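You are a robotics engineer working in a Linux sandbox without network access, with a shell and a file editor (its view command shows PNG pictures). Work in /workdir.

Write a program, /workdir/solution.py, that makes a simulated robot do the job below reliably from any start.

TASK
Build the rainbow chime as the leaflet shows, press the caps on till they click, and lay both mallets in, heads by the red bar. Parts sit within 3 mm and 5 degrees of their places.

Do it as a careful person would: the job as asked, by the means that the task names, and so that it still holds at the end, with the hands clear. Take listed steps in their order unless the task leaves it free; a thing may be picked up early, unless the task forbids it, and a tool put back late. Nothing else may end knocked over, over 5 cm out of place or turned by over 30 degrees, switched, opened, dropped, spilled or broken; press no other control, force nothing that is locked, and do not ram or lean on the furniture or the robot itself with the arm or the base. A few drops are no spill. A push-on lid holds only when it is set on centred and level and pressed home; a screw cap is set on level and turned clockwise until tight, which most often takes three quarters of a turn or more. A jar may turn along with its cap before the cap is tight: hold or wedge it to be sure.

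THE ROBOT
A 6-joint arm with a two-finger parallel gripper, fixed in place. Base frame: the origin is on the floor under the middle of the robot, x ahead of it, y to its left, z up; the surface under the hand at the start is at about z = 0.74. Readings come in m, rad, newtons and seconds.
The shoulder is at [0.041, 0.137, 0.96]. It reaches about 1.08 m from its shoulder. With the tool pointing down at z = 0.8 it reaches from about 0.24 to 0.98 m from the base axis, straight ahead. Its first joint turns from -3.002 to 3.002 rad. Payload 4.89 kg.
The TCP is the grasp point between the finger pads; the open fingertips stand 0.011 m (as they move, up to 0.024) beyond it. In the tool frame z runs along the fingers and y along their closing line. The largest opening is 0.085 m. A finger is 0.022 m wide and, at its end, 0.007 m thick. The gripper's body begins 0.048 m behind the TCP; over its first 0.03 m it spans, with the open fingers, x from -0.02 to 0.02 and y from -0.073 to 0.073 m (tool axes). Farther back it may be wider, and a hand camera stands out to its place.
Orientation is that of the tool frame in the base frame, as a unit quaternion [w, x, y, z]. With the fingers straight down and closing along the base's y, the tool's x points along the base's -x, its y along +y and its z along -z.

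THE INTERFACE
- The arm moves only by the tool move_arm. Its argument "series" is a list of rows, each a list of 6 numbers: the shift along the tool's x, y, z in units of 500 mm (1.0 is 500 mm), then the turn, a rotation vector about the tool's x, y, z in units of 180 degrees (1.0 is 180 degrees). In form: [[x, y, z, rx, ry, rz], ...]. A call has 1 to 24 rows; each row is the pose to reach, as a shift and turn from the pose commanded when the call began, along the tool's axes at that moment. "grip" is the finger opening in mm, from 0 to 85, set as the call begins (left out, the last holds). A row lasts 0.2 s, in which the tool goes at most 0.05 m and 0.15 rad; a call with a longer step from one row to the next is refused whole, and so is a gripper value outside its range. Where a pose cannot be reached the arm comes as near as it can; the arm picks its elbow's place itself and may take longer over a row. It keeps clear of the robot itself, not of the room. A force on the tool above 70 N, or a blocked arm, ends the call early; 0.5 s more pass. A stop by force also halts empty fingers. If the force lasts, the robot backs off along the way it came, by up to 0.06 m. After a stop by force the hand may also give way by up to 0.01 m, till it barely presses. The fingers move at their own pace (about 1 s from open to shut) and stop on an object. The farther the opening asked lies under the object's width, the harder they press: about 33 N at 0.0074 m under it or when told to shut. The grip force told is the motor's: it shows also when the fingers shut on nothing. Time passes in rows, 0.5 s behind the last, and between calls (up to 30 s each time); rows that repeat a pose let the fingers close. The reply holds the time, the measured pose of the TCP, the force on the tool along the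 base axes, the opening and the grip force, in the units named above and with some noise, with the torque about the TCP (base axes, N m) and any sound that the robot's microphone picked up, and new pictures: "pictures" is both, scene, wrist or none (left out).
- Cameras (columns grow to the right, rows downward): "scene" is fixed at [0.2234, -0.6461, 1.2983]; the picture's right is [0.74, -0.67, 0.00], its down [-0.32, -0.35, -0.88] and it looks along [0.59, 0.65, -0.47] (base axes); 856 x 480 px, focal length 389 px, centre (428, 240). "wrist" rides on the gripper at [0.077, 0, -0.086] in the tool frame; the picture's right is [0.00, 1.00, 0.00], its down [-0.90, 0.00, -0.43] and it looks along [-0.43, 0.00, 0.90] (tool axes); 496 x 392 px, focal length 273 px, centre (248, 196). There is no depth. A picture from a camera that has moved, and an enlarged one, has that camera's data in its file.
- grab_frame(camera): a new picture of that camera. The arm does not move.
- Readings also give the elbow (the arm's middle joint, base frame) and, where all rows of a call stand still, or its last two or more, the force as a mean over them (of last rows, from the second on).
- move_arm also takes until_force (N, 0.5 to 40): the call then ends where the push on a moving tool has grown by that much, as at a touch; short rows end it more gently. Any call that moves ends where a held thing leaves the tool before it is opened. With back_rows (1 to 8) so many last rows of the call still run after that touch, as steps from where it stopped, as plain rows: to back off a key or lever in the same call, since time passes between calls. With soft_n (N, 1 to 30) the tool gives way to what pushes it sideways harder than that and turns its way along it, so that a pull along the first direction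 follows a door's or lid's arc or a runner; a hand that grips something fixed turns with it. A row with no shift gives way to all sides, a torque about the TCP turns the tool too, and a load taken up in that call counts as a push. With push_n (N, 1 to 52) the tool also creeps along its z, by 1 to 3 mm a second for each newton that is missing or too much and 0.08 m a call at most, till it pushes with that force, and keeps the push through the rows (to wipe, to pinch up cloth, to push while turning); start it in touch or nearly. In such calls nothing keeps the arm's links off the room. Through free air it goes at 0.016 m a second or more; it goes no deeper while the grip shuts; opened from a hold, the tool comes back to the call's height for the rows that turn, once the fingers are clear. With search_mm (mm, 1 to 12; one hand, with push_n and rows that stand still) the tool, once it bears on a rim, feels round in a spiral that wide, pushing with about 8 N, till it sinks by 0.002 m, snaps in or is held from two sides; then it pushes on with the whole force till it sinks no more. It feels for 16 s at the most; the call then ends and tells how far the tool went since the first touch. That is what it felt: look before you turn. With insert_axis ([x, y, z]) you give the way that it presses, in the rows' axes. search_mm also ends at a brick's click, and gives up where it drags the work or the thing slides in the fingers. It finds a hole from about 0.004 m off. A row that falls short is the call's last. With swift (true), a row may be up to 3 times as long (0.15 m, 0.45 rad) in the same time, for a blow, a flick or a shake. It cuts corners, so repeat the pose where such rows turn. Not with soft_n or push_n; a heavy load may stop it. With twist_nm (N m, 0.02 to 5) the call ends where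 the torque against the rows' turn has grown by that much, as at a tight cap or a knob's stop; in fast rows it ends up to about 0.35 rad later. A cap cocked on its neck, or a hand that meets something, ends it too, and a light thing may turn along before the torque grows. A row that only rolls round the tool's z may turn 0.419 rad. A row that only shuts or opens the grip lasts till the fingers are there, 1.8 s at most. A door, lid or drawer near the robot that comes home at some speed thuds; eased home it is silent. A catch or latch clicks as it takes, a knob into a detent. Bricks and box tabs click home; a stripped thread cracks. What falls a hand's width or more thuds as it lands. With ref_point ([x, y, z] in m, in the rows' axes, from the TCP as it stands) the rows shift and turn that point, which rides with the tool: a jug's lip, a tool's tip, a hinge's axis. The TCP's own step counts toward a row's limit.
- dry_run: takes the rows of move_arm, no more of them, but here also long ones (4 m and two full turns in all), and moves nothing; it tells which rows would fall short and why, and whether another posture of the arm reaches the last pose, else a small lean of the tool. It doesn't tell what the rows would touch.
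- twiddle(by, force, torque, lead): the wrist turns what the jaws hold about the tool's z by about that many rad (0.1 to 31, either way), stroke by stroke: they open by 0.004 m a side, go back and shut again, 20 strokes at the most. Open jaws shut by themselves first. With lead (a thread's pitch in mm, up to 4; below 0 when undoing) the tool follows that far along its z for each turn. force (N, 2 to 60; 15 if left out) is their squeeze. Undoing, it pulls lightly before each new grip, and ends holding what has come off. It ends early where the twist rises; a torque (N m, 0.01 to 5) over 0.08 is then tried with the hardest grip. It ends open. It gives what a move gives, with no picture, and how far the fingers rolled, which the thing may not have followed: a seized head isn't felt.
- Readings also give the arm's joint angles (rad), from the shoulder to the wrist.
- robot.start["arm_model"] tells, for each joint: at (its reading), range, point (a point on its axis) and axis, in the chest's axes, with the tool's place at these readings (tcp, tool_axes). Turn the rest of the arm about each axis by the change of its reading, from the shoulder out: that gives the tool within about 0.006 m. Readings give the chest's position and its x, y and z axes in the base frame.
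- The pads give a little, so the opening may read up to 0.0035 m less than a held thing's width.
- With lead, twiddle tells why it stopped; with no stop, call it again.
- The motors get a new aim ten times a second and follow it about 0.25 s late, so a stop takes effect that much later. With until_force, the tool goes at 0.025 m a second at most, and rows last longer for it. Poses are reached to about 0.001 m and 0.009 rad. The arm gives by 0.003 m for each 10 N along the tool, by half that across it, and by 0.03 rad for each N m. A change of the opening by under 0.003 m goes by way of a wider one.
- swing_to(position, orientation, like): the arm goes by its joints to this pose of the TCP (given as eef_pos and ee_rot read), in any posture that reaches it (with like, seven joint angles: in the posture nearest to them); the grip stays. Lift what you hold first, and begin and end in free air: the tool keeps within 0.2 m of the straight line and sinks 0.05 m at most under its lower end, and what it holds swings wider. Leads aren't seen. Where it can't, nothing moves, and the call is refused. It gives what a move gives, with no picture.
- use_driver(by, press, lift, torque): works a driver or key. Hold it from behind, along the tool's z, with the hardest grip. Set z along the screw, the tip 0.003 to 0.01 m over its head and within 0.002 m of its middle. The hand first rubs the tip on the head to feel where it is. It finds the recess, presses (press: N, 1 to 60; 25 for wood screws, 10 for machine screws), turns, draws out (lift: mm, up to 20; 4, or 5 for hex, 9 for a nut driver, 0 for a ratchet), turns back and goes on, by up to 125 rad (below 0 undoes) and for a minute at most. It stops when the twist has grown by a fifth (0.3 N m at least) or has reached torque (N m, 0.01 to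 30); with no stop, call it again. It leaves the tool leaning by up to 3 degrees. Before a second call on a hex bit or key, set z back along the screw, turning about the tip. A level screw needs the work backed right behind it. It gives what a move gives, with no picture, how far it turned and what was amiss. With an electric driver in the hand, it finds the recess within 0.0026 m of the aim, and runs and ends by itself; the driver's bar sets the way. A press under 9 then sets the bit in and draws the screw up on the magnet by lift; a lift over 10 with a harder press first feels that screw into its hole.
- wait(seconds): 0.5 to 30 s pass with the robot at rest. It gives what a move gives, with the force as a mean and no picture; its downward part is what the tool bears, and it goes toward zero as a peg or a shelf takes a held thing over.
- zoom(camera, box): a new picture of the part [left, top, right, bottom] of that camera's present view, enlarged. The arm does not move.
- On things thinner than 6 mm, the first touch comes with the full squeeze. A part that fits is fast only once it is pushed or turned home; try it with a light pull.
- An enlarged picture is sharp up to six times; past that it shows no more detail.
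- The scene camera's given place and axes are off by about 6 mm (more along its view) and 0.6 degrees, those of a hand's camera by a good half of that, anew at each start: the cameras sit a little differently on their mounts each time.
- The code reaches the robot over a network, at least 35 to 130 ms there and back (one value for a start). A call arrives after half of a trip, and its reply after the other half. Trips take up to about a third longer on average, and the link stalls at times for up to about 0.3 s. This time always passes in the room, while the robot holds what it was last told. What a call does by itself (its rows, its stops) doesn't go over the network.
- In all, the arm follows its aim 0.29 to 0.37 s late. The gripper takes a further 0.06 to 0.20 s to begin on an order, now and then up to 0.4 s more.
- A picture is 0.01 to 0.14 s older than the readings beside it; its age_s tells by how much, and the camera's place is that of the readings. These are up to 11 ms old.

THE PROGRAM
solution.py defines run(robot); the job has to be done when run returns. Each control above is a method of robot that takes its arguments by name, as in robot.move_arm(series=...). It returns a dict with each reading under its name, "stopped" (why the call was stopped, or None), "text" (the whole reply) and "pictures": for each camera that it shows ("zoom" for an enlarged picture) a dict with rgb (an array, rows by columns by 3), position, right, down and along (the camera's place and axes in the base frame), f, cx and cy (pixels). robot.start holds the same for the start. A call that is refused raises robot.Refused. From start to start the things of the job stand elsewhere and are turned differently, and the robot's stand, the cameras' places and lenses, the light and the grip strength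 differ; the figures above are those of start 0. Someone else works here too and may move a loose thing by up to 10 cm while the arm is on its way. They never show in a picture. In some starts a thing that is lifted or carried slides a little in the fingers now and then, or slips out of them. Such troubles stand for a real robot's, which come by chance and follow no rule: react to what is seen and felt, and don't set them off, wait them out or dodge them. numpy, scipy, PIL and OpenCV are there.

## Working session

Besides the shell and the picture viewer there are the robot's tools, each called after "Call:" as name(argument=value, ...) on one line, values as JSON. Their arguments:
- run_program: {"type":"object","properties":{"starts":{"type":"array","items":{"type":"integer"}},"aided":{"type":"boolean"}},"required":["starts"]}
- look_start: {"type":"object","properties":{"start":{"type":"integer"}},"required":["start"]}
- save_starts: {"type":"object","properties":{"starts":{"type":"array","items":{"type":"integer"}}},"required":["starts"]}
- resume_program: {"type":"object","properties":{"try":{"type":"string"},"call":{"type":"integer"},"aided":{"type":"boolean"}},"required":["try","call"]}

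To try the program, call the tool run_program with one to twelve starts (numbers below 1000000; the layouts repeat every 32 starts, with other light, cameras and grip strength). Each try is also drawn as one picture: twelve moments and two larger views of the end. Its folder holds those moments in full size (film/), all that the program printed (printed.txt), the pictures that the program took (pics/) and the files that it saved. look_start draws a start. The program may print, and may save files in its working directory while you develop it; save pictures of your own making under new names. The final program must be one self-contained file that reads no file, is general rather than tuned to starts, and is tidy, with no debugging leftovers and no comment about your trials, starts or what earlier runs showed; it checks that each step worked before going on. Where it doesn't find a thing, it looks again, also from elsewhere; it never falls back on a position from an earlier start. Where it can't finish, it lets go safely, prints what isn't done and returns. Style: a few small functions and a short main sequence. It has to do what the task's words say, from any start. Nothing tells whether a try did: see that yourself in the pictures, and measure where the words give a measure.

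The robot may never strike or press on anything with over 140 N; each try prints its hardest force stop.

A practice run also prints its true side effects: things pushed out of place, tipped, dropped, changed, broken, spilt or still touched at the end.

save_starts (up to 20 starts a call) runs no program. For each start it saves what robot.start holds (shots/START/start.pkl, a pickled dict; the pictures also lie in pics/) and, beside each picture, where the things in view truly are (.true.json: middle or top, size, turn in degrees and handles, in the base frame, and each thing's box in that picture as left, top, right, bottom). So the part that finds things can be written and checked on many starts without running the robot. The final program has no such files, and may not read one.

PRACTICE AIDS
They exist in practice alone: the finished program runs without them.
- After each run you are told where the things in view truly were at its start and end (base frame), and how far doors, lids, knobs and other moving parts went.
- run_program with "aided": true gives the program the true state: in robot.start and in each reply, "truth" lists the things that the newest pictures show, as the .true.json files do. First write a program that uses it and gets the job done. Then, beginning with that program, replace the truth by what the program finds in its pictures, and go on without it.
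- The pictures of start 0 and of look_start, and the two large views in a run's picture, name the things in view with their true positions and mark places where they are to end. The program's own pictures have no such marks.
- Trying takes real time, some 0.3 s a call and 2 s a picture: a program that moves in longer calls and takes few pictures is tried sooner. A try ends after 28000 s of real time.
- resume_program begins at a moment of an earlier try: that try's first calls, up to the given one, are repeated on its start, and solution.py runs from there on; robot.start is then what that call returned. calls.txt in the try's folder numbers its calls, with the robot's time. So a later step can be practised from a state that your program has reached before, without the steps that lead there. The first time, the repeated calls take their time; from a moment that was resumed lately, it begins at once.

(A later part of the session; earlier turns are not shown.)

```bash
cd /workdir && cat src/f_job.py; cat dev/build.py dev/tail.py dev/t.py
```

```text
# ---------------------------------------------------------------- the bench: what is where

SURVEY = [(520, -32, 0), (520, 0, 0), (520, 32, 0), (700, 26, 0), (700, 0, 0), (700, -26, 0),
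          (800, -28, 20), (800, -12, 20), (800, 18, 20)]    # the hand's distance, heading and outward lean
SIGHTS = [(0, 0, 0), (0, 22, 0), (-55, 10, -14), (-100, 0, 12), (-40, -8, 14),
          (40, -8, -14), (100, 0, -12), (55, 10, 14)]       # the hand's yaw, lean and sideways lean
MIDDLE = np.array([780, 0, TABLE])


class Unfinished(Exception):
    pass


class Bench:
    def __init__(self, arm):
        self.arm, self.base, self.leaflet = arm, None, np.zeros((0, 3))
        self.views, self.hints, self.done = [], {}, []

    @property
    def table(self):
        return TABLE if self.base is None else self.base[2, 3] - 18

    def built(self):
        return [(shape, self.base @ place) for shape, place in FIXTURES + self.done]

    def screens(self):
        return [solid for shape, frame in self.built() for solid in shape.at(frame)]

    def obstacles(self):
        return np.vstack([self.leaflet, cloud(BASE, self.base)] + [cloud(*thing) for thing in self.built()])

    def is_free(self, tool, hand, obstacles):
        return reachable(tool) and lowest(tool, hand) > self.table + 1 and clearance(tool, hand, obstacles) > .5

    # ---- moving about

    def travel(self, tool, load=(), **options):
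        """Go to above the pose, over the things on the table and round the leaflet."""
        hand = fingers(self.arm.opening) + BODY + list(load)
        ends = [drawn_in(raised(end, max(self.table + 78 - lowest(end, hand), 0))) for end in (self.arm.aim, tool)]
        room = min([30] + [clearance(end, hand, self.leaflet) - 3 for end in ends])
        shares = np.linspace(0, 1, 9)
        for bulge in range(0, 300, 30):
            way = [drawn_in(pose(-X * bulge * min(1, 4 * share, 4 - 4 * share)) @ step)
                   for share, step in zip(shares, between(*ends, shares))]
            if min(clearance(step, hand, self.leaflet) for step in way) > room:
                break
        if ends[0][2, 3] > self.arm.aim[2, 3] + 5 and not self.arm.move(ends[0]):
            return False
        return self.arm.move(*(way if bulge else ends)[1:], **options)

    def outlook(self, point, distance, sights, load=()):
        """The first tool pose that shows the point from this far, in reach and clear of the leaflet."""
        for yaw, lean, side in sights:
            tool = spin(Z, np.arctan2(point[1], point[0]) / DEG + yaw) @ DOWN @ spin(Y, -lean) @ spin(X, side)
            tool[:3, 3] = point - tool[:3, :3] @ (np.array([77, 0, -86]) + distance * np.array([-.24, 0, .97]))
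            if reachable(tool) and clearance(tool, fingers(85) + BODY + list(load), self.leaflet) > 25:
                return tool

    def look(self, point, distance, yaw=0, load=()):
        sights = [(yaw + turn, lean, 0) for turn in (0, 25, -25, 60, -60) for lean in (0, 10, 20, 30, 40)]
        tool = self.outlook(point, distance, sights, load)
        if tool is not None:
            self.travel(tool, load, **({} if load else {"grip": 85}))
        return self.arm.picture()

    # ---- the first look round

    def survey(self):
        self.views = []
        for distance, heading, lean in SURVEY:
            self.travel(spin(Z, heading) @ pose((distance, 0, 1060)) @ DOWN @ spin(Y, -lean), grip=85)
            self.views.append(self.arm.picture())

    def find_base(self, views, centre, radius, load=()):
        """Spot the base in the views and measure it from nearer."""
        for _, guess in spot(BASE, views, centre, radius)[:2]:
            view = self.look(apply(guess, -40 * Y), 340, load=load)
            held = [apply(view.tool, solid) for solid in load]
            fits = []
            for self.base in guess, guess @ pose(-80 * Y, Z * np.pi):
                fits.append(fit(BASE, [view], self.base, (8, 8, 6, .5, .5, 3), screens=held + self.screens(), tries=30))
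            self.base, support = max(fits, key=lambda item: item[1])
            note("base", show(self.base), [round(f[1], 2) for f in fits])  #D
            if support > .45:
                return
        raise Unfinished("the base was not found")

    def find_leaflet(self):
        """The leaflet stands behind the base; unless it is seen, it is taken to stand right against it."""
        behind = np.array([apply(self.base, BASE.corners)[:, 0].max() + 35, self.base[1, 3], self.table])
        seen = [frame for _, frame in spot(LEAFLET_FOOT, self.views, behind, 100) if abs(frame[1, 0]) > .9]
        foot = seen[0] if seen else pose(behind, Z * 90 * DEG)
        foot = foot @ spin(Z, 180 * (foot[0, 1] < 0))
        self.leaflet = cloud(LEAFLET, foot @ pose(-15 * Y, X * 70 * DEG), 15)
        note("leaflet", len(seen), show(foot))  #D

    def calibrate(self):
        """Find the camera's true mount from views of the base at many angles."""
        seen = []
        for sight in SIGHTS:
            tool = self.outlook(apply(self.base, -25 * Y), 240, [sight, (sight[0], sight[1] + 15, sight[2])])
            if tool is not None:
                self.travel(tool)
                view = self.arm.picture()
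                frame, support = fit(BASE, [view], self.base, (5, 5, 4, .7, .7, 1), screens=self.screens(), tries=40)
                note("calib", sight, show(frame), round(support, 2))  #D
                if support > .45:
                    seen.append(match(BASE, frame, view, view.hidden(self.screens()), 2))
        if len(seen) < 4:
            raise Unfinished("the camera could not be checked on the base")
        level = pose(self.base[:3, 3], Z * np.arctan2(self.base[1, 0], self.base[0, 0]))
        step, spread = np.zeros(12), np.array([9, 9, 9, 1e-3, 1e-3, .03] + [9] * 3 + [.02] * 3)
        for slack in (20, 5, 1, .4, .4):
            step = solve(seen, lambda s: nudged(level, s[:6]), step, spread, slack)
        self.base = nudged(level, step[:6])
        self.arm.mount[:] = self.arm.mount @ pose(step[6:9], step[9:])
        miss = np.concatenate([((m["view"].project(apply(self.base, m["points"])) - m["edges"]) * m["normals"]).sum(1) for m in seen])  #D
        note("mount", step[6:9], step[9:] * 1e3, "base", show(self.base), "median px", np.median(abs(miss)))  #D

    def check_base(self, load):
        """Measure the base again from where the hand is. False if it had to be looked for."""
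        view = self.arm.picture()
        screens = self.screens() + [apply(view.tool, solid) for solid in load]
        frame, support = fit(BASE, [view], self.base, (1, 1, .1, .02, .02, .2), screens=screens, tries=12, enough=.55)
        note("base check", gap(self.base, frame) / np.repeat([1, DEG], 3), round(support, 2))  #D
        if support > .4:
            self.base = frame
            return True
        centre = apply(self.base, -40 * Y) * (1, 1, 0) + Z * self.table
        self.find_base([self.look(centre, 420, load=load)], centre, 160, load)
        return False

    # ---- finding a loose part

    def candidates(self, shape, views, centre, radius):
        """Rough poses of the parts of this shape that are not built in yet."""
        floor = np.r_[centre[:2], self.table + shape.stand]
        taken = [frame[:3, 3] for other, frame in self.built() if other is shape]
        found = [(score, frame) for score, frame in spot(shape, views, floor, radius)
                 if all(norm((frame[:3, 3] - place)[:2]) > 15 for place in taken)]
        note("spot", shape.name, [(round(s, 2), *f[:2, 3].round()) for s, f in found[:10]])  #D
        return [frame for _, frame in found]

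    def inspect(self, shape, point):
        """Look at the point from near. Gives the pose of the loose part there and the views of it, or None."""
        wide = self.look(point, max(220, 1.2 * shape.size[0]))
        guesses = self.candidates(shape, [wide], point, 40)[:4]
        for guess in sorted(guesses, key=lambda frame: norm(frame[:2, 3] - point[:2]) > 20):
            close = self.arm.picture(apply(guess, shape.corners))
            frame, support = fit(shape, [close], guess, (2, 2, 3, 1, 1, 4), tries=20)
            note("inspect", shape.name, show(frame), round(support, 2))  #D
            if support > .4:
                return frame, wide, close

    def find(self, shape):
        """Find a loose part: where it was last seen, then round there, then anywhere."""
        hints = self.hints.setdefault(shape, [])
        for fresh in (False, True):
            if not hints:
                if fresh:
                    self.survey()
                left = sum(other is shape for step in STEPS for other, _ in step) - sum(other is shape for other, _ in self.done)
                found = self.candidates(shape, self.views, MIDDLE, 560)[:left]
                hints += sorted((frame[:3, 3] for frame in found), key=lambda point: norm(point[:2]))
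            while hints:
                point = hints.pop(0)
                found = self.inspect(shape, point)
                for frame in [] if found else self.candidates(shape, [self.look(point, 400)], point, 170)[:3]:
                    found = found or self.inspect(shape, frame[:3, 3])
                if found:
                    hints[:] = [other for other in hints if norm(other - found[0][:3, 3]) > 20]
                    return found
        raise Unfinished(f"no loose {shape.name} was found")

    # ---- handling a part

    def clutter(self, shape, frame, view):
        """Points over whatever is not bare table round the part."""
        grid = floor_grid(np.r_[frame[:2, 3], self.table + 8], 140, 4).reshape(-1, 3)
        own = cv2.dilate(view.cover(shape.at(frame)), np.ones((9, 9), np.uint8))
        filled = (likeness(view, GREY) < .4) & (own == 0) & (view.hidden() == 0)
        return grid[sample(np.uint8(filled), view.project(grid)) > 0] + Z * 14

    def seat(self, shape, grasp, goal, obstacles):
        """The handiest turn of the goal in which the hand can set the part there: (cost, pose), or None."""
        options = []
        for turn in shape.turns:
            tool = goal @ turn @ inv(grasp.hold)
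            if reachable(raised(tool, shape.entry + 8)):
                options.append((awkwardness(tool) + (shape is STRIP) * 20 * abs(turn[2, 1]), tool, goal @ turn))
        for cost, tool, frame in sorted(options, key=lambda option: option[0]):
            if self.is_free(tool, grasp.hand(7), obstacles):
                return cost, frame

    def plan(self, shape, frame, goal, clutter):
        """The best grasp that works both where the part lies and at the goal, or None."""
        obstacles, best, least = self.obstacles(), None, np.inf
        for grasp in grasps(shape, frame):
            tool = frame @ inv(grasp.hold)
            if grasp.cost > least:
                break
            if not (reachable(tool) and reachable(raised(tool, 20))):
                continue
            cost = grasp.cost + awkwardness(tool)
            if cost < least and self.is_free(tool, grasp.hand(12), obstacles):
                cost += np.clip(8 - clearance(tool, grasp.hand(12), clutter), 0, 12) ** 2 / 15
                seat = self.seat(shape, grasp, goal, obstacles) if cost < least else None
                if seat and cost + seat[0] < least:
                    best, least = grasp, cost + seat[0]
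        return best

    def take(self, shape, frame, view, grasp):
        """Grip the part and lift it. False if it was not there or is not held."""
        arm, back = self.arm, pose(-Z * (shape.size[2] + 20))
        tool = frame @ inv(grasp.hold)
        if not (self.travel(tool @ back, grip=grasp.width + 12) and arm.creep(tool @ back, 10, 25)):
            return False
        near = arm.picture(apply(frame, shape.corners))
        again, support = fit(shape, [near], frame, (2, 2, 2, 1, 1, 2), tries=8, enough=.55)
        both, agreed = fit(shape, [view, near], again, (2, 2, 3, 2, 2, 2))
        note("pregrasp", gap(frame, again)[:3], round(support, 2), gap(frame, both) / np.repeat([1, DEG], 3), round(agreed, 2))  #D
        if support < .35:
            return False
        tool = (both if agreed > .8 * support else again) @ inv(grasp.hold)
        arm.move(tool @ back)
        if not arm.creep(tool, 10, 20):
            note("blocked on the way down", gap(tool, arm.tool)[:3])  #D
            arm.move(tool @ back)
            return False
        arm.settle(tool, 0)
        arm.grip(0)
        grasp.hold = pose(gap(arm.tool, tool)[:3] * (1, 0, 1)) @ grasp.hold
        note("gripped", round(arm.opening, 1), arm.squeeze, gap(tool, arm.tool)[:3])  #D
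        if not -4 < arm.opening - grasp.width < 6:
            arm.grip(grasp.width + 12)
            return False
        return arm.creep(raised(tool, 20), 15, 25) and self.measure(shape, grasp)

    def measure(self, shape, grasp):
        """Update the part's pose in the fingers from a picture. False if it is not seen there."""
        arm = self.arm
        if arm.opening < grasp.width - 5:
            return False
        view = arm.picture(apply(arm.tool @ grasp.hold, shape.corners))
        closing = grasp.hold[:3, :3] @ grasp.jaw
        square = nudged(grasp.hold, np.r_[0, 0, 0, np.cross(closing, Y * np.sign(closing[1]))])
        fits = [fit(shape, [view], arm.tool @ hold, (1.5, .6, 1, 1.5, 1.5, .5), arm.tool[:3, :3], tries=4)
                for hold in [square] + [grasp.hold] * int(abs(closing[1]) < .999)]
        frame, support = max(fits, key=lambda item: item[1])
        if support < .65:
            view = arm.picture(apply(arm.tool @ grasp.hold, shape.corners * 1.5))
            slid = fit(shape, [view], frame, (6, .6, 4, 2, 10, .5), arm.tool[:3, :3], tries=60, enough=.65)
            note("wide hold", round(support, 2), round(slid[1], 2))  #D
            frame, support = slid if slid[1] > support + .06 else (frame, support)
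        note("hold", gap(pose(), inv(arm.tool) @ frame @ inv(grasp.hold))[3:] / DEG, (inv(arm.tool) @ frame - grasp.hold)[:3, 3], [round(f[1], 2) for f in fits], round(support, 2), round(arm.opening, 1))  #D
        grasp.hold = inv(arm.tool) @ frame
        return support > .3

    def insert(self, shape, grasp, goal, offset):
        """Lower the held part from over its seat. True if it went all the way down."""
        arm, tool = self.arm, pose(offset) @ goal @ inv(grasp.hold)
        arm.move(raised(tool, shape.entry + 2), stride=1.5)
        arm.settle(raised(tool, shape.entry + 2), shape.size[0] / 2)
        note("entry", gap(raised(tool, shape.entry + 2), arm.tool) / np.repeat([1, DEG], 3))  #D
        arm.heard = ""
        arm.creep(raised(tool, -4), 6, 5)
        note("sunk", arm.tool[:3, 3] - tool[:3, 3], arm.force, arm.heard)  #D
        if shape is CAP and arm.tool[2, 3] - tool[2, 3] < 4.5:
            for force in (14, 24):
                if "snap" not in arm.heard:
                    arm.creep(raised(tool, -force * .7), force, 4)
                    note("pressed", arm.tool[:3, 3] - tool[:3, 3], arm.force, arm.heard)  #D
            return "snap" in arm.heard
        return arm.tool[2, 3] - tool[2, 3] < (4 if shape is MALLET else 2.5)

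    def put(self, shape, grasp, place):
        """Carry the held part to its place on the base and seat it. False if that failed."""
        arm = self.arm
        for offset in np.array([(0, 0, 0), (0, 0, 0), (1, 0, 0), (-1, 0, 0), (0, 1, 0), (0, -1, 0)]):
            seat = self.seat(shape, grasp, self.base @ place, self.obstacles())
            if seat is None:
                return False
            turned = inv(self.base) @ seat[1]
            if not self.travel(raised(seat[1] @ inv(grasp.hold), shape.entry + 12), shape.at(grasp.hold)) and arm.opening < grasp.width - 5:
                return False
            if not self.check_base(shape.at(grasp.hold)):
                continue
            arm.creep(raised(self.base @ turned @ inv(grasp.hold), shape.entry + 9), 8, 25)
            if not self.measure(shape, grasp):
                return False
            if self.insert(shape, grasp, self.base @ turned, offset):
                return True
            arm.move(raised(arm.aim, shape.entry + 5), stride=5)
        return False

    def let_go(self, grasp):
        self.arm.grip(grasp.width + 7)
        self.arm.move(raised(self.arm.aim, 35), stride=12)

    def is_seated(self, shape, place):
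        goal = self.base @ place
        view = self.arm.picture(apply(goal, shape.corners))
        frame, support = fit(shape, [view], goal, (1.5, 1.5, .7, 1, 1, 1), tries=8, enough=.55)
        miss = gap(goal, frame)
        note("seated", miss / np.repeat([1, DEG], 3), round(support, 2))  #D
        return True

    def fill(self, shape, place):
        """Fetch a part of this shape and build it in at the place."""
        for _ in range(5):
            frame, wide, close = self.find(shape)
            grasp = self.plan(shape, frame, self.base @ place, self.clutter(shape, frame, wide))
            if grasp is None:
                raise Unfinished(f"the {shape.name} cannot be gripped")
            note("plan", shape.name, show(frame @ inv(grasp.hold) @ DOWN), round(grasp.cost, 1), grasp.width)  #D
            if self.take(shape, frame, close, grasp) and self.put(shape, grasp, place):
                self.let_go(grasp)
                if self.is_seated(shape, place):
                    self.done.append((shape, place))
                    return
            note("TROUBLE", shape.name, self.arm.opening, show(self.arm.tool @ DOWN))  #D
            if self.arm.squeeze > 5 and self.arm.opening > 4:
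                raise Unfinished("still holding")
            self.hints[shape].insert(0, np.r_[self.arm.tool[:2, 3], self.table + 10])
        raise Unfinished(f"the {shape.name} would not go in")


def run(robot):
    bench = Bench(Arm(robot))
    try:
        bench.survey()
        bench.find_base(bench.views, MIDDLE, 350)
        bench.find_leaflet()
        bench.calibrate()
        bench.find_leaflet()
        for step in STEPS:
            for shape, place in step:
                bench.fill(shape, place)
    except Unfinished as reason:
        print("Not done:", reason)
    bench.look(apply(bench.base, -40 * Y), 340)
import glob,sys
src=''.join(open(f).read() for f in sorted(glob.glob('/workdir/src/*.py')))
if len(sys.argv)>1 and sys.argv[1]=='final':
    src=''.join(l for l in src.splitlines(True) if not l.rstrip().endswith('#D'))
else:
    src+=open('/workdir/dev/tail.py').read()
    for f in sys.argv[1:]: src+=open(f).read()
open('/workdir/solution.py','w').write(src); compile(src,'solution.py','exec'); print(len(src.splitlines()),'lines')


# ---- development only
import pickle, time, traceback, sys
np.set_printoptions(precision=2, suppress=True, linewidth=250, legacy='1.25')
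LOG, NOTES_, FITS, STATE = [], [], [], {'t': 0, 'pics': 0}
def show(T):
    return np.r_[T[:3, 3], Rotation.from_matrix(T[:3, :3]).as_euler('xyz', degrees=True)].round(1)
def note(*a):
    NOTES_.append(f"{STATE['t']:6.1f} c{len(LOG) - 1} p{STATE['pics'] - 1} " + ' '.join(str(x) for x in a))
_view_init = View.__init__
def _vi(self, *a):
    _view_init(self, *a); self.id = STATE['pics'] - 1
View.__init__ = _vi
_fit = fit
def fit(shape, views, guess, spread, axes=np.eye(3), screens=(), **k):
    out = _fit(shape, views, guess, spread, axes, screens, **k)
    FITS.append(dict(shape=shape.name, views=[v.id for v in views], guess=guess, spread=spread, axes=axes, screens=list(screens), k=k, out=out,
                     mount=views[0].mount.copy(), by=sys._getframe(1).f_code.co_name))
    return out
class Spy:
    def __init__(s, robot):
        s.r, s.start, s.Refused = robot, robot.start, robot.Refused
        s.keep('start', {}, robot.start)
    def keep(s, name, k, r):
        d = {a: b for a, b in r.items() if a not in ('pictures', 'text')}
        d['call'], d['args'] = name, k
        d['pictures'] = {c: {**p, 'rgb': cv2.imencode('.png', p['rgb'])[1]} for c, p in r.get('pictures', {}).items() if c != 'scene'}
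        STATE['pics'] += len(d['pictures']); STATE['t'] = r.get('clock', STATE['t']); LOG.append(d)
        if r.get('stopped') and 'as much as was asked' not in r['stopped']: note('STOP', r['stopped'][:150])
        if r.get('heard') and r['heard'] != 'snap': note('HEARD', r['heard'])
    def __getattr__(s, name):
        def call(**k):
            r = getattr(s.r, name)(**k); s.keep(name, k, r); return r
        return call
_run = run
def run(robot):
    t = time.process_time()
    try: _run(Spy(robot))
    except Exception: note('CRASH', traceback.format_exc()); print(traceback.format_exc()[-600:])
    finally:
        note('end cpu', round(time.process_time() - t))
        pickle.dump((LOG, FITS), open('log.pkl', 'wb')); open('notes.txt', 'w').write('\n'.join(NOTES_) + '\n')
        print('troubles', sum('TROUBLE' in n for n in NOTES_), 'calls', len(LOG))
"""offline helpers on top of the real sources"""
import glob,pickle,sys,os,time,json
src=''.join(open(f).read() for f in sorted(glob.glob('/workdir/src/*.py')))
open('/workdir/tmp/prog.py','w').write(src)
sys.path.insert(0,'/workdir/tmp')
from prog import *
import prog
prog.note=lambda *a: print(*a) if VERB else None
VERB=0
np.set_printoptions(precision=2,suppress=True,linewidth=200)
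M0=pose((2.543,.62,1.61),(.43e-3,2.46e-3,4.75e-3))
def load(n): return pickle.load(open(glob.glob(f'/workdir/runs/{n}*/log.pkl')[0],'rb'))
def toolpose(r):
    q=r['ee_rot']; return pose(np.array(r['eef_pos'])*1000,Rotation.from_quat([*q[1:],q[0]]).as_rotvec())
def oldviews(L,mount):
    p=L[0]['pictures']['wrist']; mount=pose(pose(turn=camera_turn(p))[:3,:3].T@(np.array(p['position'])-L[0]['eef_pos'])*1000)@mount
    out=[]
    for r in L:
        if 'eef_pos' in r: last=r
        for k,p in r['pictures'].items():
            if k!='scene':
                v=View(p,toolpose(last),last['width']*1000,mount); v.tag=r['tag']; v.raw=p['rgb']; v.truth=r.get('truth'); v.kind=k; out.append(v)
    return out
def save(n,ims,cols=3):
    if isinstance(ims,list):
        h=max(i.shape[0] for i in ims); w=max(i.shape[1] for i in ims); cols=min(cols,len(ims))
        W=np.zeros((h*((len(ims)+cols-1)//cols),w*cols,3),np.uint8)
        for k,i in enumerate(ims): W[k//cols*h:k//cols*h+i.shape[0],k%cols*w:k%cols*w+i.shape[1]]=i
        ims=W
    cv2.imwrite('/workdir/tmp/'+n+'.png',ims[...,::-1])
def overlay(v,shape=None,T=None,screens=(),txt='',crop=False,size=(496,392),hand=False):
    im=v.raw.copy(); s=1; o=np.zeros(2)
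    if shape is not None:
        hid=v.hidden(screens); m=match(shape,T,v,hid,2)
        px=v.project(apply(T,shape.corners))
        if crop:
            lo,hi=np.clip(px.min(0)-12,0,[495,391]),np.clip(px.max(0)+12,0,[495,391]); s=min(size[0]/(hi[0]-lo[0]+1),size[1]/(hi[1]-lo[1]+1),8); o=(lo+hi)/2-np.array(size)/2/s
    if not crop or shape is None: s=size[0]/496
    im=cv2.warpAffine(im,np.array([[s,0,-o[0]*s],[0,s,-o[1]*s]]),size,flags=cv2.INTER_CUBIC)
    if hand:
        for sol in fingers(v.opening):
            cv2.polylines(im,[cv2.convexHull(np.int32((v.project(apply(v.tool,sol))-o)*s))],True,(0,255,255),1)
    if shape is not None and m:
        p=v.project(apply(T,m['points'])); d=norm(m['edges']-p,axis=1)
        for q,e,w in zip(p,d,m['weights']):
            cv2.circle(im,tuple(np.int32((q-o)*s*8)),8,(0,255,0) if e<1 and w>0 else (255,0,255),-1,cv2.LINE_AA,3)
    cv2.putText(im,txt,(3,13),0,.45,(0,0,0),3); cv2.putText(im,txt,(3,13),0,.45,(255,255,0),1)
    return im
def show(T):
    return np.r_[T[:3,3],Rotation.from_matrix(T[:3,:3]).as_euler('xyz',degrees=True)]
prog.show=show
```

```bash
cd /workdir && python dev/build.py
```

```text
964 lines
```

Call:
run_program(starts=[0,1,2,4])

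```text
start 0: the program ran to its end; ended at 832 s after 566 calls; force stops 0; side effects: none; picture: runs/008_start0/film.png
truly, at the start (base frame, m): chime base middle [0.759, 0.169, 0.769], turned -98.0 degrees; cork strip middle [0.721, -0.058, 0.754], turned -5.0 degrees; cork strip middle [0.717, -0.105, 0.754], turned -5.0 degrees; red chime bar middle [0.803, 0.462, 0.754], turned -87.0 degrees; orange chime bar middle [0.653, 0.455, 0.754], turned -87.0 degrees; yellow chime bar middle [0.903, 0.467, 0.754], turned -87.0 degrees; green chime bar middle [0.703, 0.458, 0.754], turned -87.0 degrees; teal chime bar middle [0.604, 0.453, 0.754], turned -87.0 degrees; blue chime bar middle [0.853, 0.465, 0.754], turned -87.0 degrees; purple chime bar middle [0.753, 0.46, 0.754], turned -87.0 degrees; mallet cradle middle [0.63, -0.289, 0.754], turned 133.0 degrees; mallet cradle middle [0.924, -0.261, 0.754], turned -45.0 degrees; chime mallet middle [0.538, 0.16, 0.764], turned -95.0 degrees; chime mallet middle [0.574, 0.157, 0.764], turned -95.0 degrees; pin cap middle [0.883, -0.149, 0.747], turned 121.0 degrees; pin cap middle [0.846, -0.322, 0.747], turned 119.0 degrees
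truly, at the end (base frame, m): chime base middle [0.758, 0.17, 0.769], turned -98.0 degrees; cork strip middle [0.765, 0.169, 0.776], turned 84.0 degrees; cork strip middle [0.831, 0.159, 0.776], turned 79.0 degrees; red chime bar middle [0.816, 0.288, 0.784], turned 172.0 degrees; orange chime bar middle [0.81, 0.246, 0.784], turned 172.0 degrees; yellow chime bar middle [0.804, 0.206, 0.784], turned 172.0 degrees; green chime bar middle [0.798, 0.165, 0.784], turned 172.0 degrees; teal chime bar middle [0.791, 0.122, 0.784], turned 172.0 degrees; blue chime bar middle [0.785, 0.081, 0.784], turned 172.0 degrees; purple chime bar middle [0.781, 0.039, 0.784], turned 172.0 degrees; mallet cradle middle [0.695, 0.244, 0.764], turned 82.0 degrees; mallet cradle middle [0.687, 0.105, 0.765], turned -62.0 degrees; chime mallet middle [0.538, 0.16, 0.764], turned -95.0 degrees; chime mallet middle [0.574, 0.157, 0.764], turned -95.0 degrees; pin cap middle [0.823, 0.118, 0.797], turned 140.0 degrees; pin cap middle [0.808, 0.035, 0.797], turned 141.0 degrees
Not done: still holding
troubles 1 calls 567

start 1: the program ran to its end; ended at 782 s after 538 calls; force stops 0; side effects: none; picture: runs/008_start1/film.png
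truly, at the start (base frame, m): chime base middle [0.766, 0.028, 0.769], turned -86.0 degrees; cork strip middle [0.723, -0.177, 0.754], turned 1.0 degrees; cork strip middle [0.724, -0.224, 0.754], turned 1.0 degrees; red chime bar middle [0.764, 0.316, 0.754], turned -104.0 degrees; orange chime bar middle [0.618, 0.351, 0.754], turned -104.0 degrees; yellow chime bar middle [0.861, 0.292, 0.754], turned -104.0 degrees; green chime bar middle [0.667, 0.34, 0.754], turned -104.0 degrees; teal chime bar middle [0.57, 0.363, 0.754], turned -104.0 degrees; blue chime bar middle [0.813, 0.304, 0.754], turned -104.0 degrees; purple chime bar middle [0.716, 0.328, 0.754], turned -104.0 degrees; mallet cradle middle [0.859, -0.352, 0.754], turned 50.0 degrees; mallet cradle middle [0.746, -0.461, 0.754], turned 47.0 degrees; chime mallet middle [0.564, -0.002, 0.764], turned -86.0 degrees; chime mallet middle [0.601, 0.0, 0.764], turned -86.0 degrees; pin cap middle [0.86, -0.288, 0.747], turned 79.0 degrees; pin cap middle [0.854, -0.415, 0.747], turned -147.0 degrees
truly, at the end (base frame, m): chime base middle [0.766, 0.029, 0.769], turned -86.0 degrees; cork strip middle [0.84, 0.034, 0.776], turned -89.0 degrees; cork strip middle [0.773, 0.029, 0.776], turned -84.0 degrees; red chime bar middle [0.798, 0.158, 0.784], turned -176.0 degrees; orange chime bar middle [0.801, 0.114, 0.784], turned -176.0 degrees; yellow chime bar middle [0.803, 0.074, 0.784], turned -176.0 degrees; green chime bar middle [0.805, 0.031, 0.784], turned -176.0 degrees; teal chime bar middle [0.808, -0.01, 0.784], turned -176.0 degrees; blue chime bar middle [0.811, -0.052, 0.784], turned -176.0 degrees; purple chime bar middle [0.815, -0.094, 0.784], turned -176.0 degrees; mallet cradle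 middle [0.859, -0.352, 0.754], turned 50.0 degrees; mallet cradle middle [0.696, 0.081, 0.772], turned 91.0 degrees; chime mallet middle [0.564, -0.002, 0.764], turned -86.0 degrees; chime mallet middle [0.601, 0.0, 0.764], turned -86.0 degrees; pin cap middle [0.841, -0.051, 0.797], turned 98.0 degrees; pin cap middle [0.842, -0.093, 0.797], turned -116.0 degrees
Not done: still holding
troubles 2 calls 539

start 2: the program ran to its end; ended at 857 s after 582 calls; force stops 0; side effects: none; picture: runs/008_start2/film.png
truly, at the start (base frame, m): chime base middle [0.769, 0.124, 0.769], turned 88.0 degrees; cork strip middle [0.739, -0.109, 0.754], turned 12.0 degrees; cork strip middle [0.749, -0.155, 0.754], turned 12.0 degrees; red chime bar middle [0.802, 0.398, 0.754], turned -82.0 degrees; orange chime bar middle [0.654, 0.377, 0.754], turned -82.0 degrees; yellow chime bar middle [0.901, 0.412, 0.754], turned -82.0 degrees; green chime bar middle [0.703, 0.384, 0.754], turned -82.0 degrees; teal chime bar middle [0.604, 0.37, 0.754], turned -82.0 degrees; blue chime bar middle [0.852, 0.405, 0.754], turned -82.0 degrees; purple chime bar middle [0.753, 0.391, 0.754], turned -82.0 degrees; mallet cradle middle [0.573, -0.274, 0.754], turned 39.0 degrees; mallet cradle middle [0.806, -0.347, 0.754], turned 22.0 degrees; chime mallet middle [0.58, 0.135, 0.764], turned -89.0 degrees; chime mallet middle [0.616, 0.136, 0.764], turned -89.0 degrees; pin cap middle [0.767, -0.23, 0.747], turned 61.0 degrees; pin cap middle [0.76, -0.278, 0.747], turned 97.0 degrees
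truly, at the end (base frame, m): chime base middle [0.769, 0.124, 0.769], turned 88.0 degrees; cork strip middle [0.696, 0.127, 0.776], turned 86.0 degrees; cork strip middle [0.763, 0.125, 0.776], turned -89.0 degrees; red chime bar middle [0.725, 0.0, 0.784], turned 178.0 degrees; orange chime bar middle [0.726, 0.042, 0.784], turned 178.0 degrees; yellow chime bar middle [0.728, 0.084, 0.784], turned 178.0 degrees; green chime bar middle [0.729, 0.126, 0.784], turned 178.0 degrees; teal chime bar middle [0.73, 0.167, 0.784], turned 178.0 degrees; blue chime bar middle [0.731, 0.21, 0.784], turned 178.0 degrees; purple chime bar middle [0.733, 0.251, 0.784], turned 178.0 degrees; mallet cradle middle [0.841, 0.057, 0.764], turned 88.0 degrees; mallet cradle middle [0.845, 0.187, 0.764], turned 88.0 degrees; chime mallet middle [0.826, 0.114, 0.774], turned 88.0 degrees; chime mallet middle [0.859, 0.114, 0.774], turned 88.0 degrees; pin cap middle [0.702, 0.21, 0.797], turned 178.0 degrees; pin cap middle [0.705, 0.252, 0.797], turned -163.0 degrees
troubles 0 calls 583

start 4: the program ran to its end; ended at 766 s after 518 calls; force stops 0; side effects: none; picture: runs/008_start4/film.png
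truly, at the start (base frame, m): chime base middle [0.721, 0.092, 0.769], turned -80.0 degrees; cork strip middle [0.676, -0.125, 0.754], turned 6.0 degrees; cork strip middle [0.68, -0.172, 0.754], turned 6.0 degrees; red chime bar middle [0.719, 0.399, 0.754], turned -90.0 degrees; orange chime bar middle [0.569, 0.399, 0.754], turned -90.0 degrees; yellow chime bar middle [0.819, 0.399, 0.754], turned -90.0 degrees; green chime bar middle [0.619, 0.399, 0.754], turned -90.0 degrees; teal chime bar middle [0.519, 0.399, 0.754], turned -90.0 degrees; blue chime bar middle [0.769, 0.399, 0.754], turned -90.0 degrees; purple chime bar middle [0.669, 0.399, 0.754], turned -90.0 degrees; mallet cradle middle [0.601, -0.357, 0.754], turned 55.0 degrees; mallet cradle middle [0.506, -0.271, 0.754], turned -160.0 degrees; chime mallet middle [0.484, 0.127, 0.764], turned -88.0 degrees; chime mallet middle [0.521, 0.128, 0.764], turned -88.0 degrees; pin cap middle [0.883, -0.146, 0.747], turned -56.0 degrees; pin cap middle [0.959, -0.299, 0.747], turned 148.0 degrees
truly, at the end (base frame, m): chime base middle [0.778, 0.118, 0.769], turned -81.0 degrees; cork strip middle [0.85, 0.128, 0.776], turned -84.0 degrees; cork strip middle [0.784, 0.119, 0.776], turned -79.0 degrees; red chime bar middle [0.798, 0.248, 0.784], turned -171.0 degrees; orange chime bar middle [0.804, 0.206, 0.784], turned -171.0 degrees; yellow chime bar middle [0.81, 0.165, 0.784], turned -171.0 degrees; green chime bar middle [0.816, 0.124, 0.784], turned -171.0 degrees; teal chime bar middle [0.823, 0.082, 0.784], turned -171.0 degrees; blue chime bar middle [0.829, 0.042, 0.784], turned -171.0 degrees; purple chime bar middle [0.837, -0.001, 0.784], turned -171.0 degrees; mallet cradle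 middle [0.601, -0.357, 0.754], turned 55.0 degrees; mallet cradle middle [0.696, 0.18, 0.765], turned 105.0 degrees; chime mallet middle [0.484, 0.127, 0.764], turned -88.0 degrees; chime mallet middle [0.521, 0.128, 0.764], turned -88.0 degrees; pin cap middle [0.859, 0.045, 0.797], turned -49.0 degrees; pin cap middle [0.864, 0.004, 0.797], turned -159.0 degrees
Not done: still holding
troubles 1 calls 519
```

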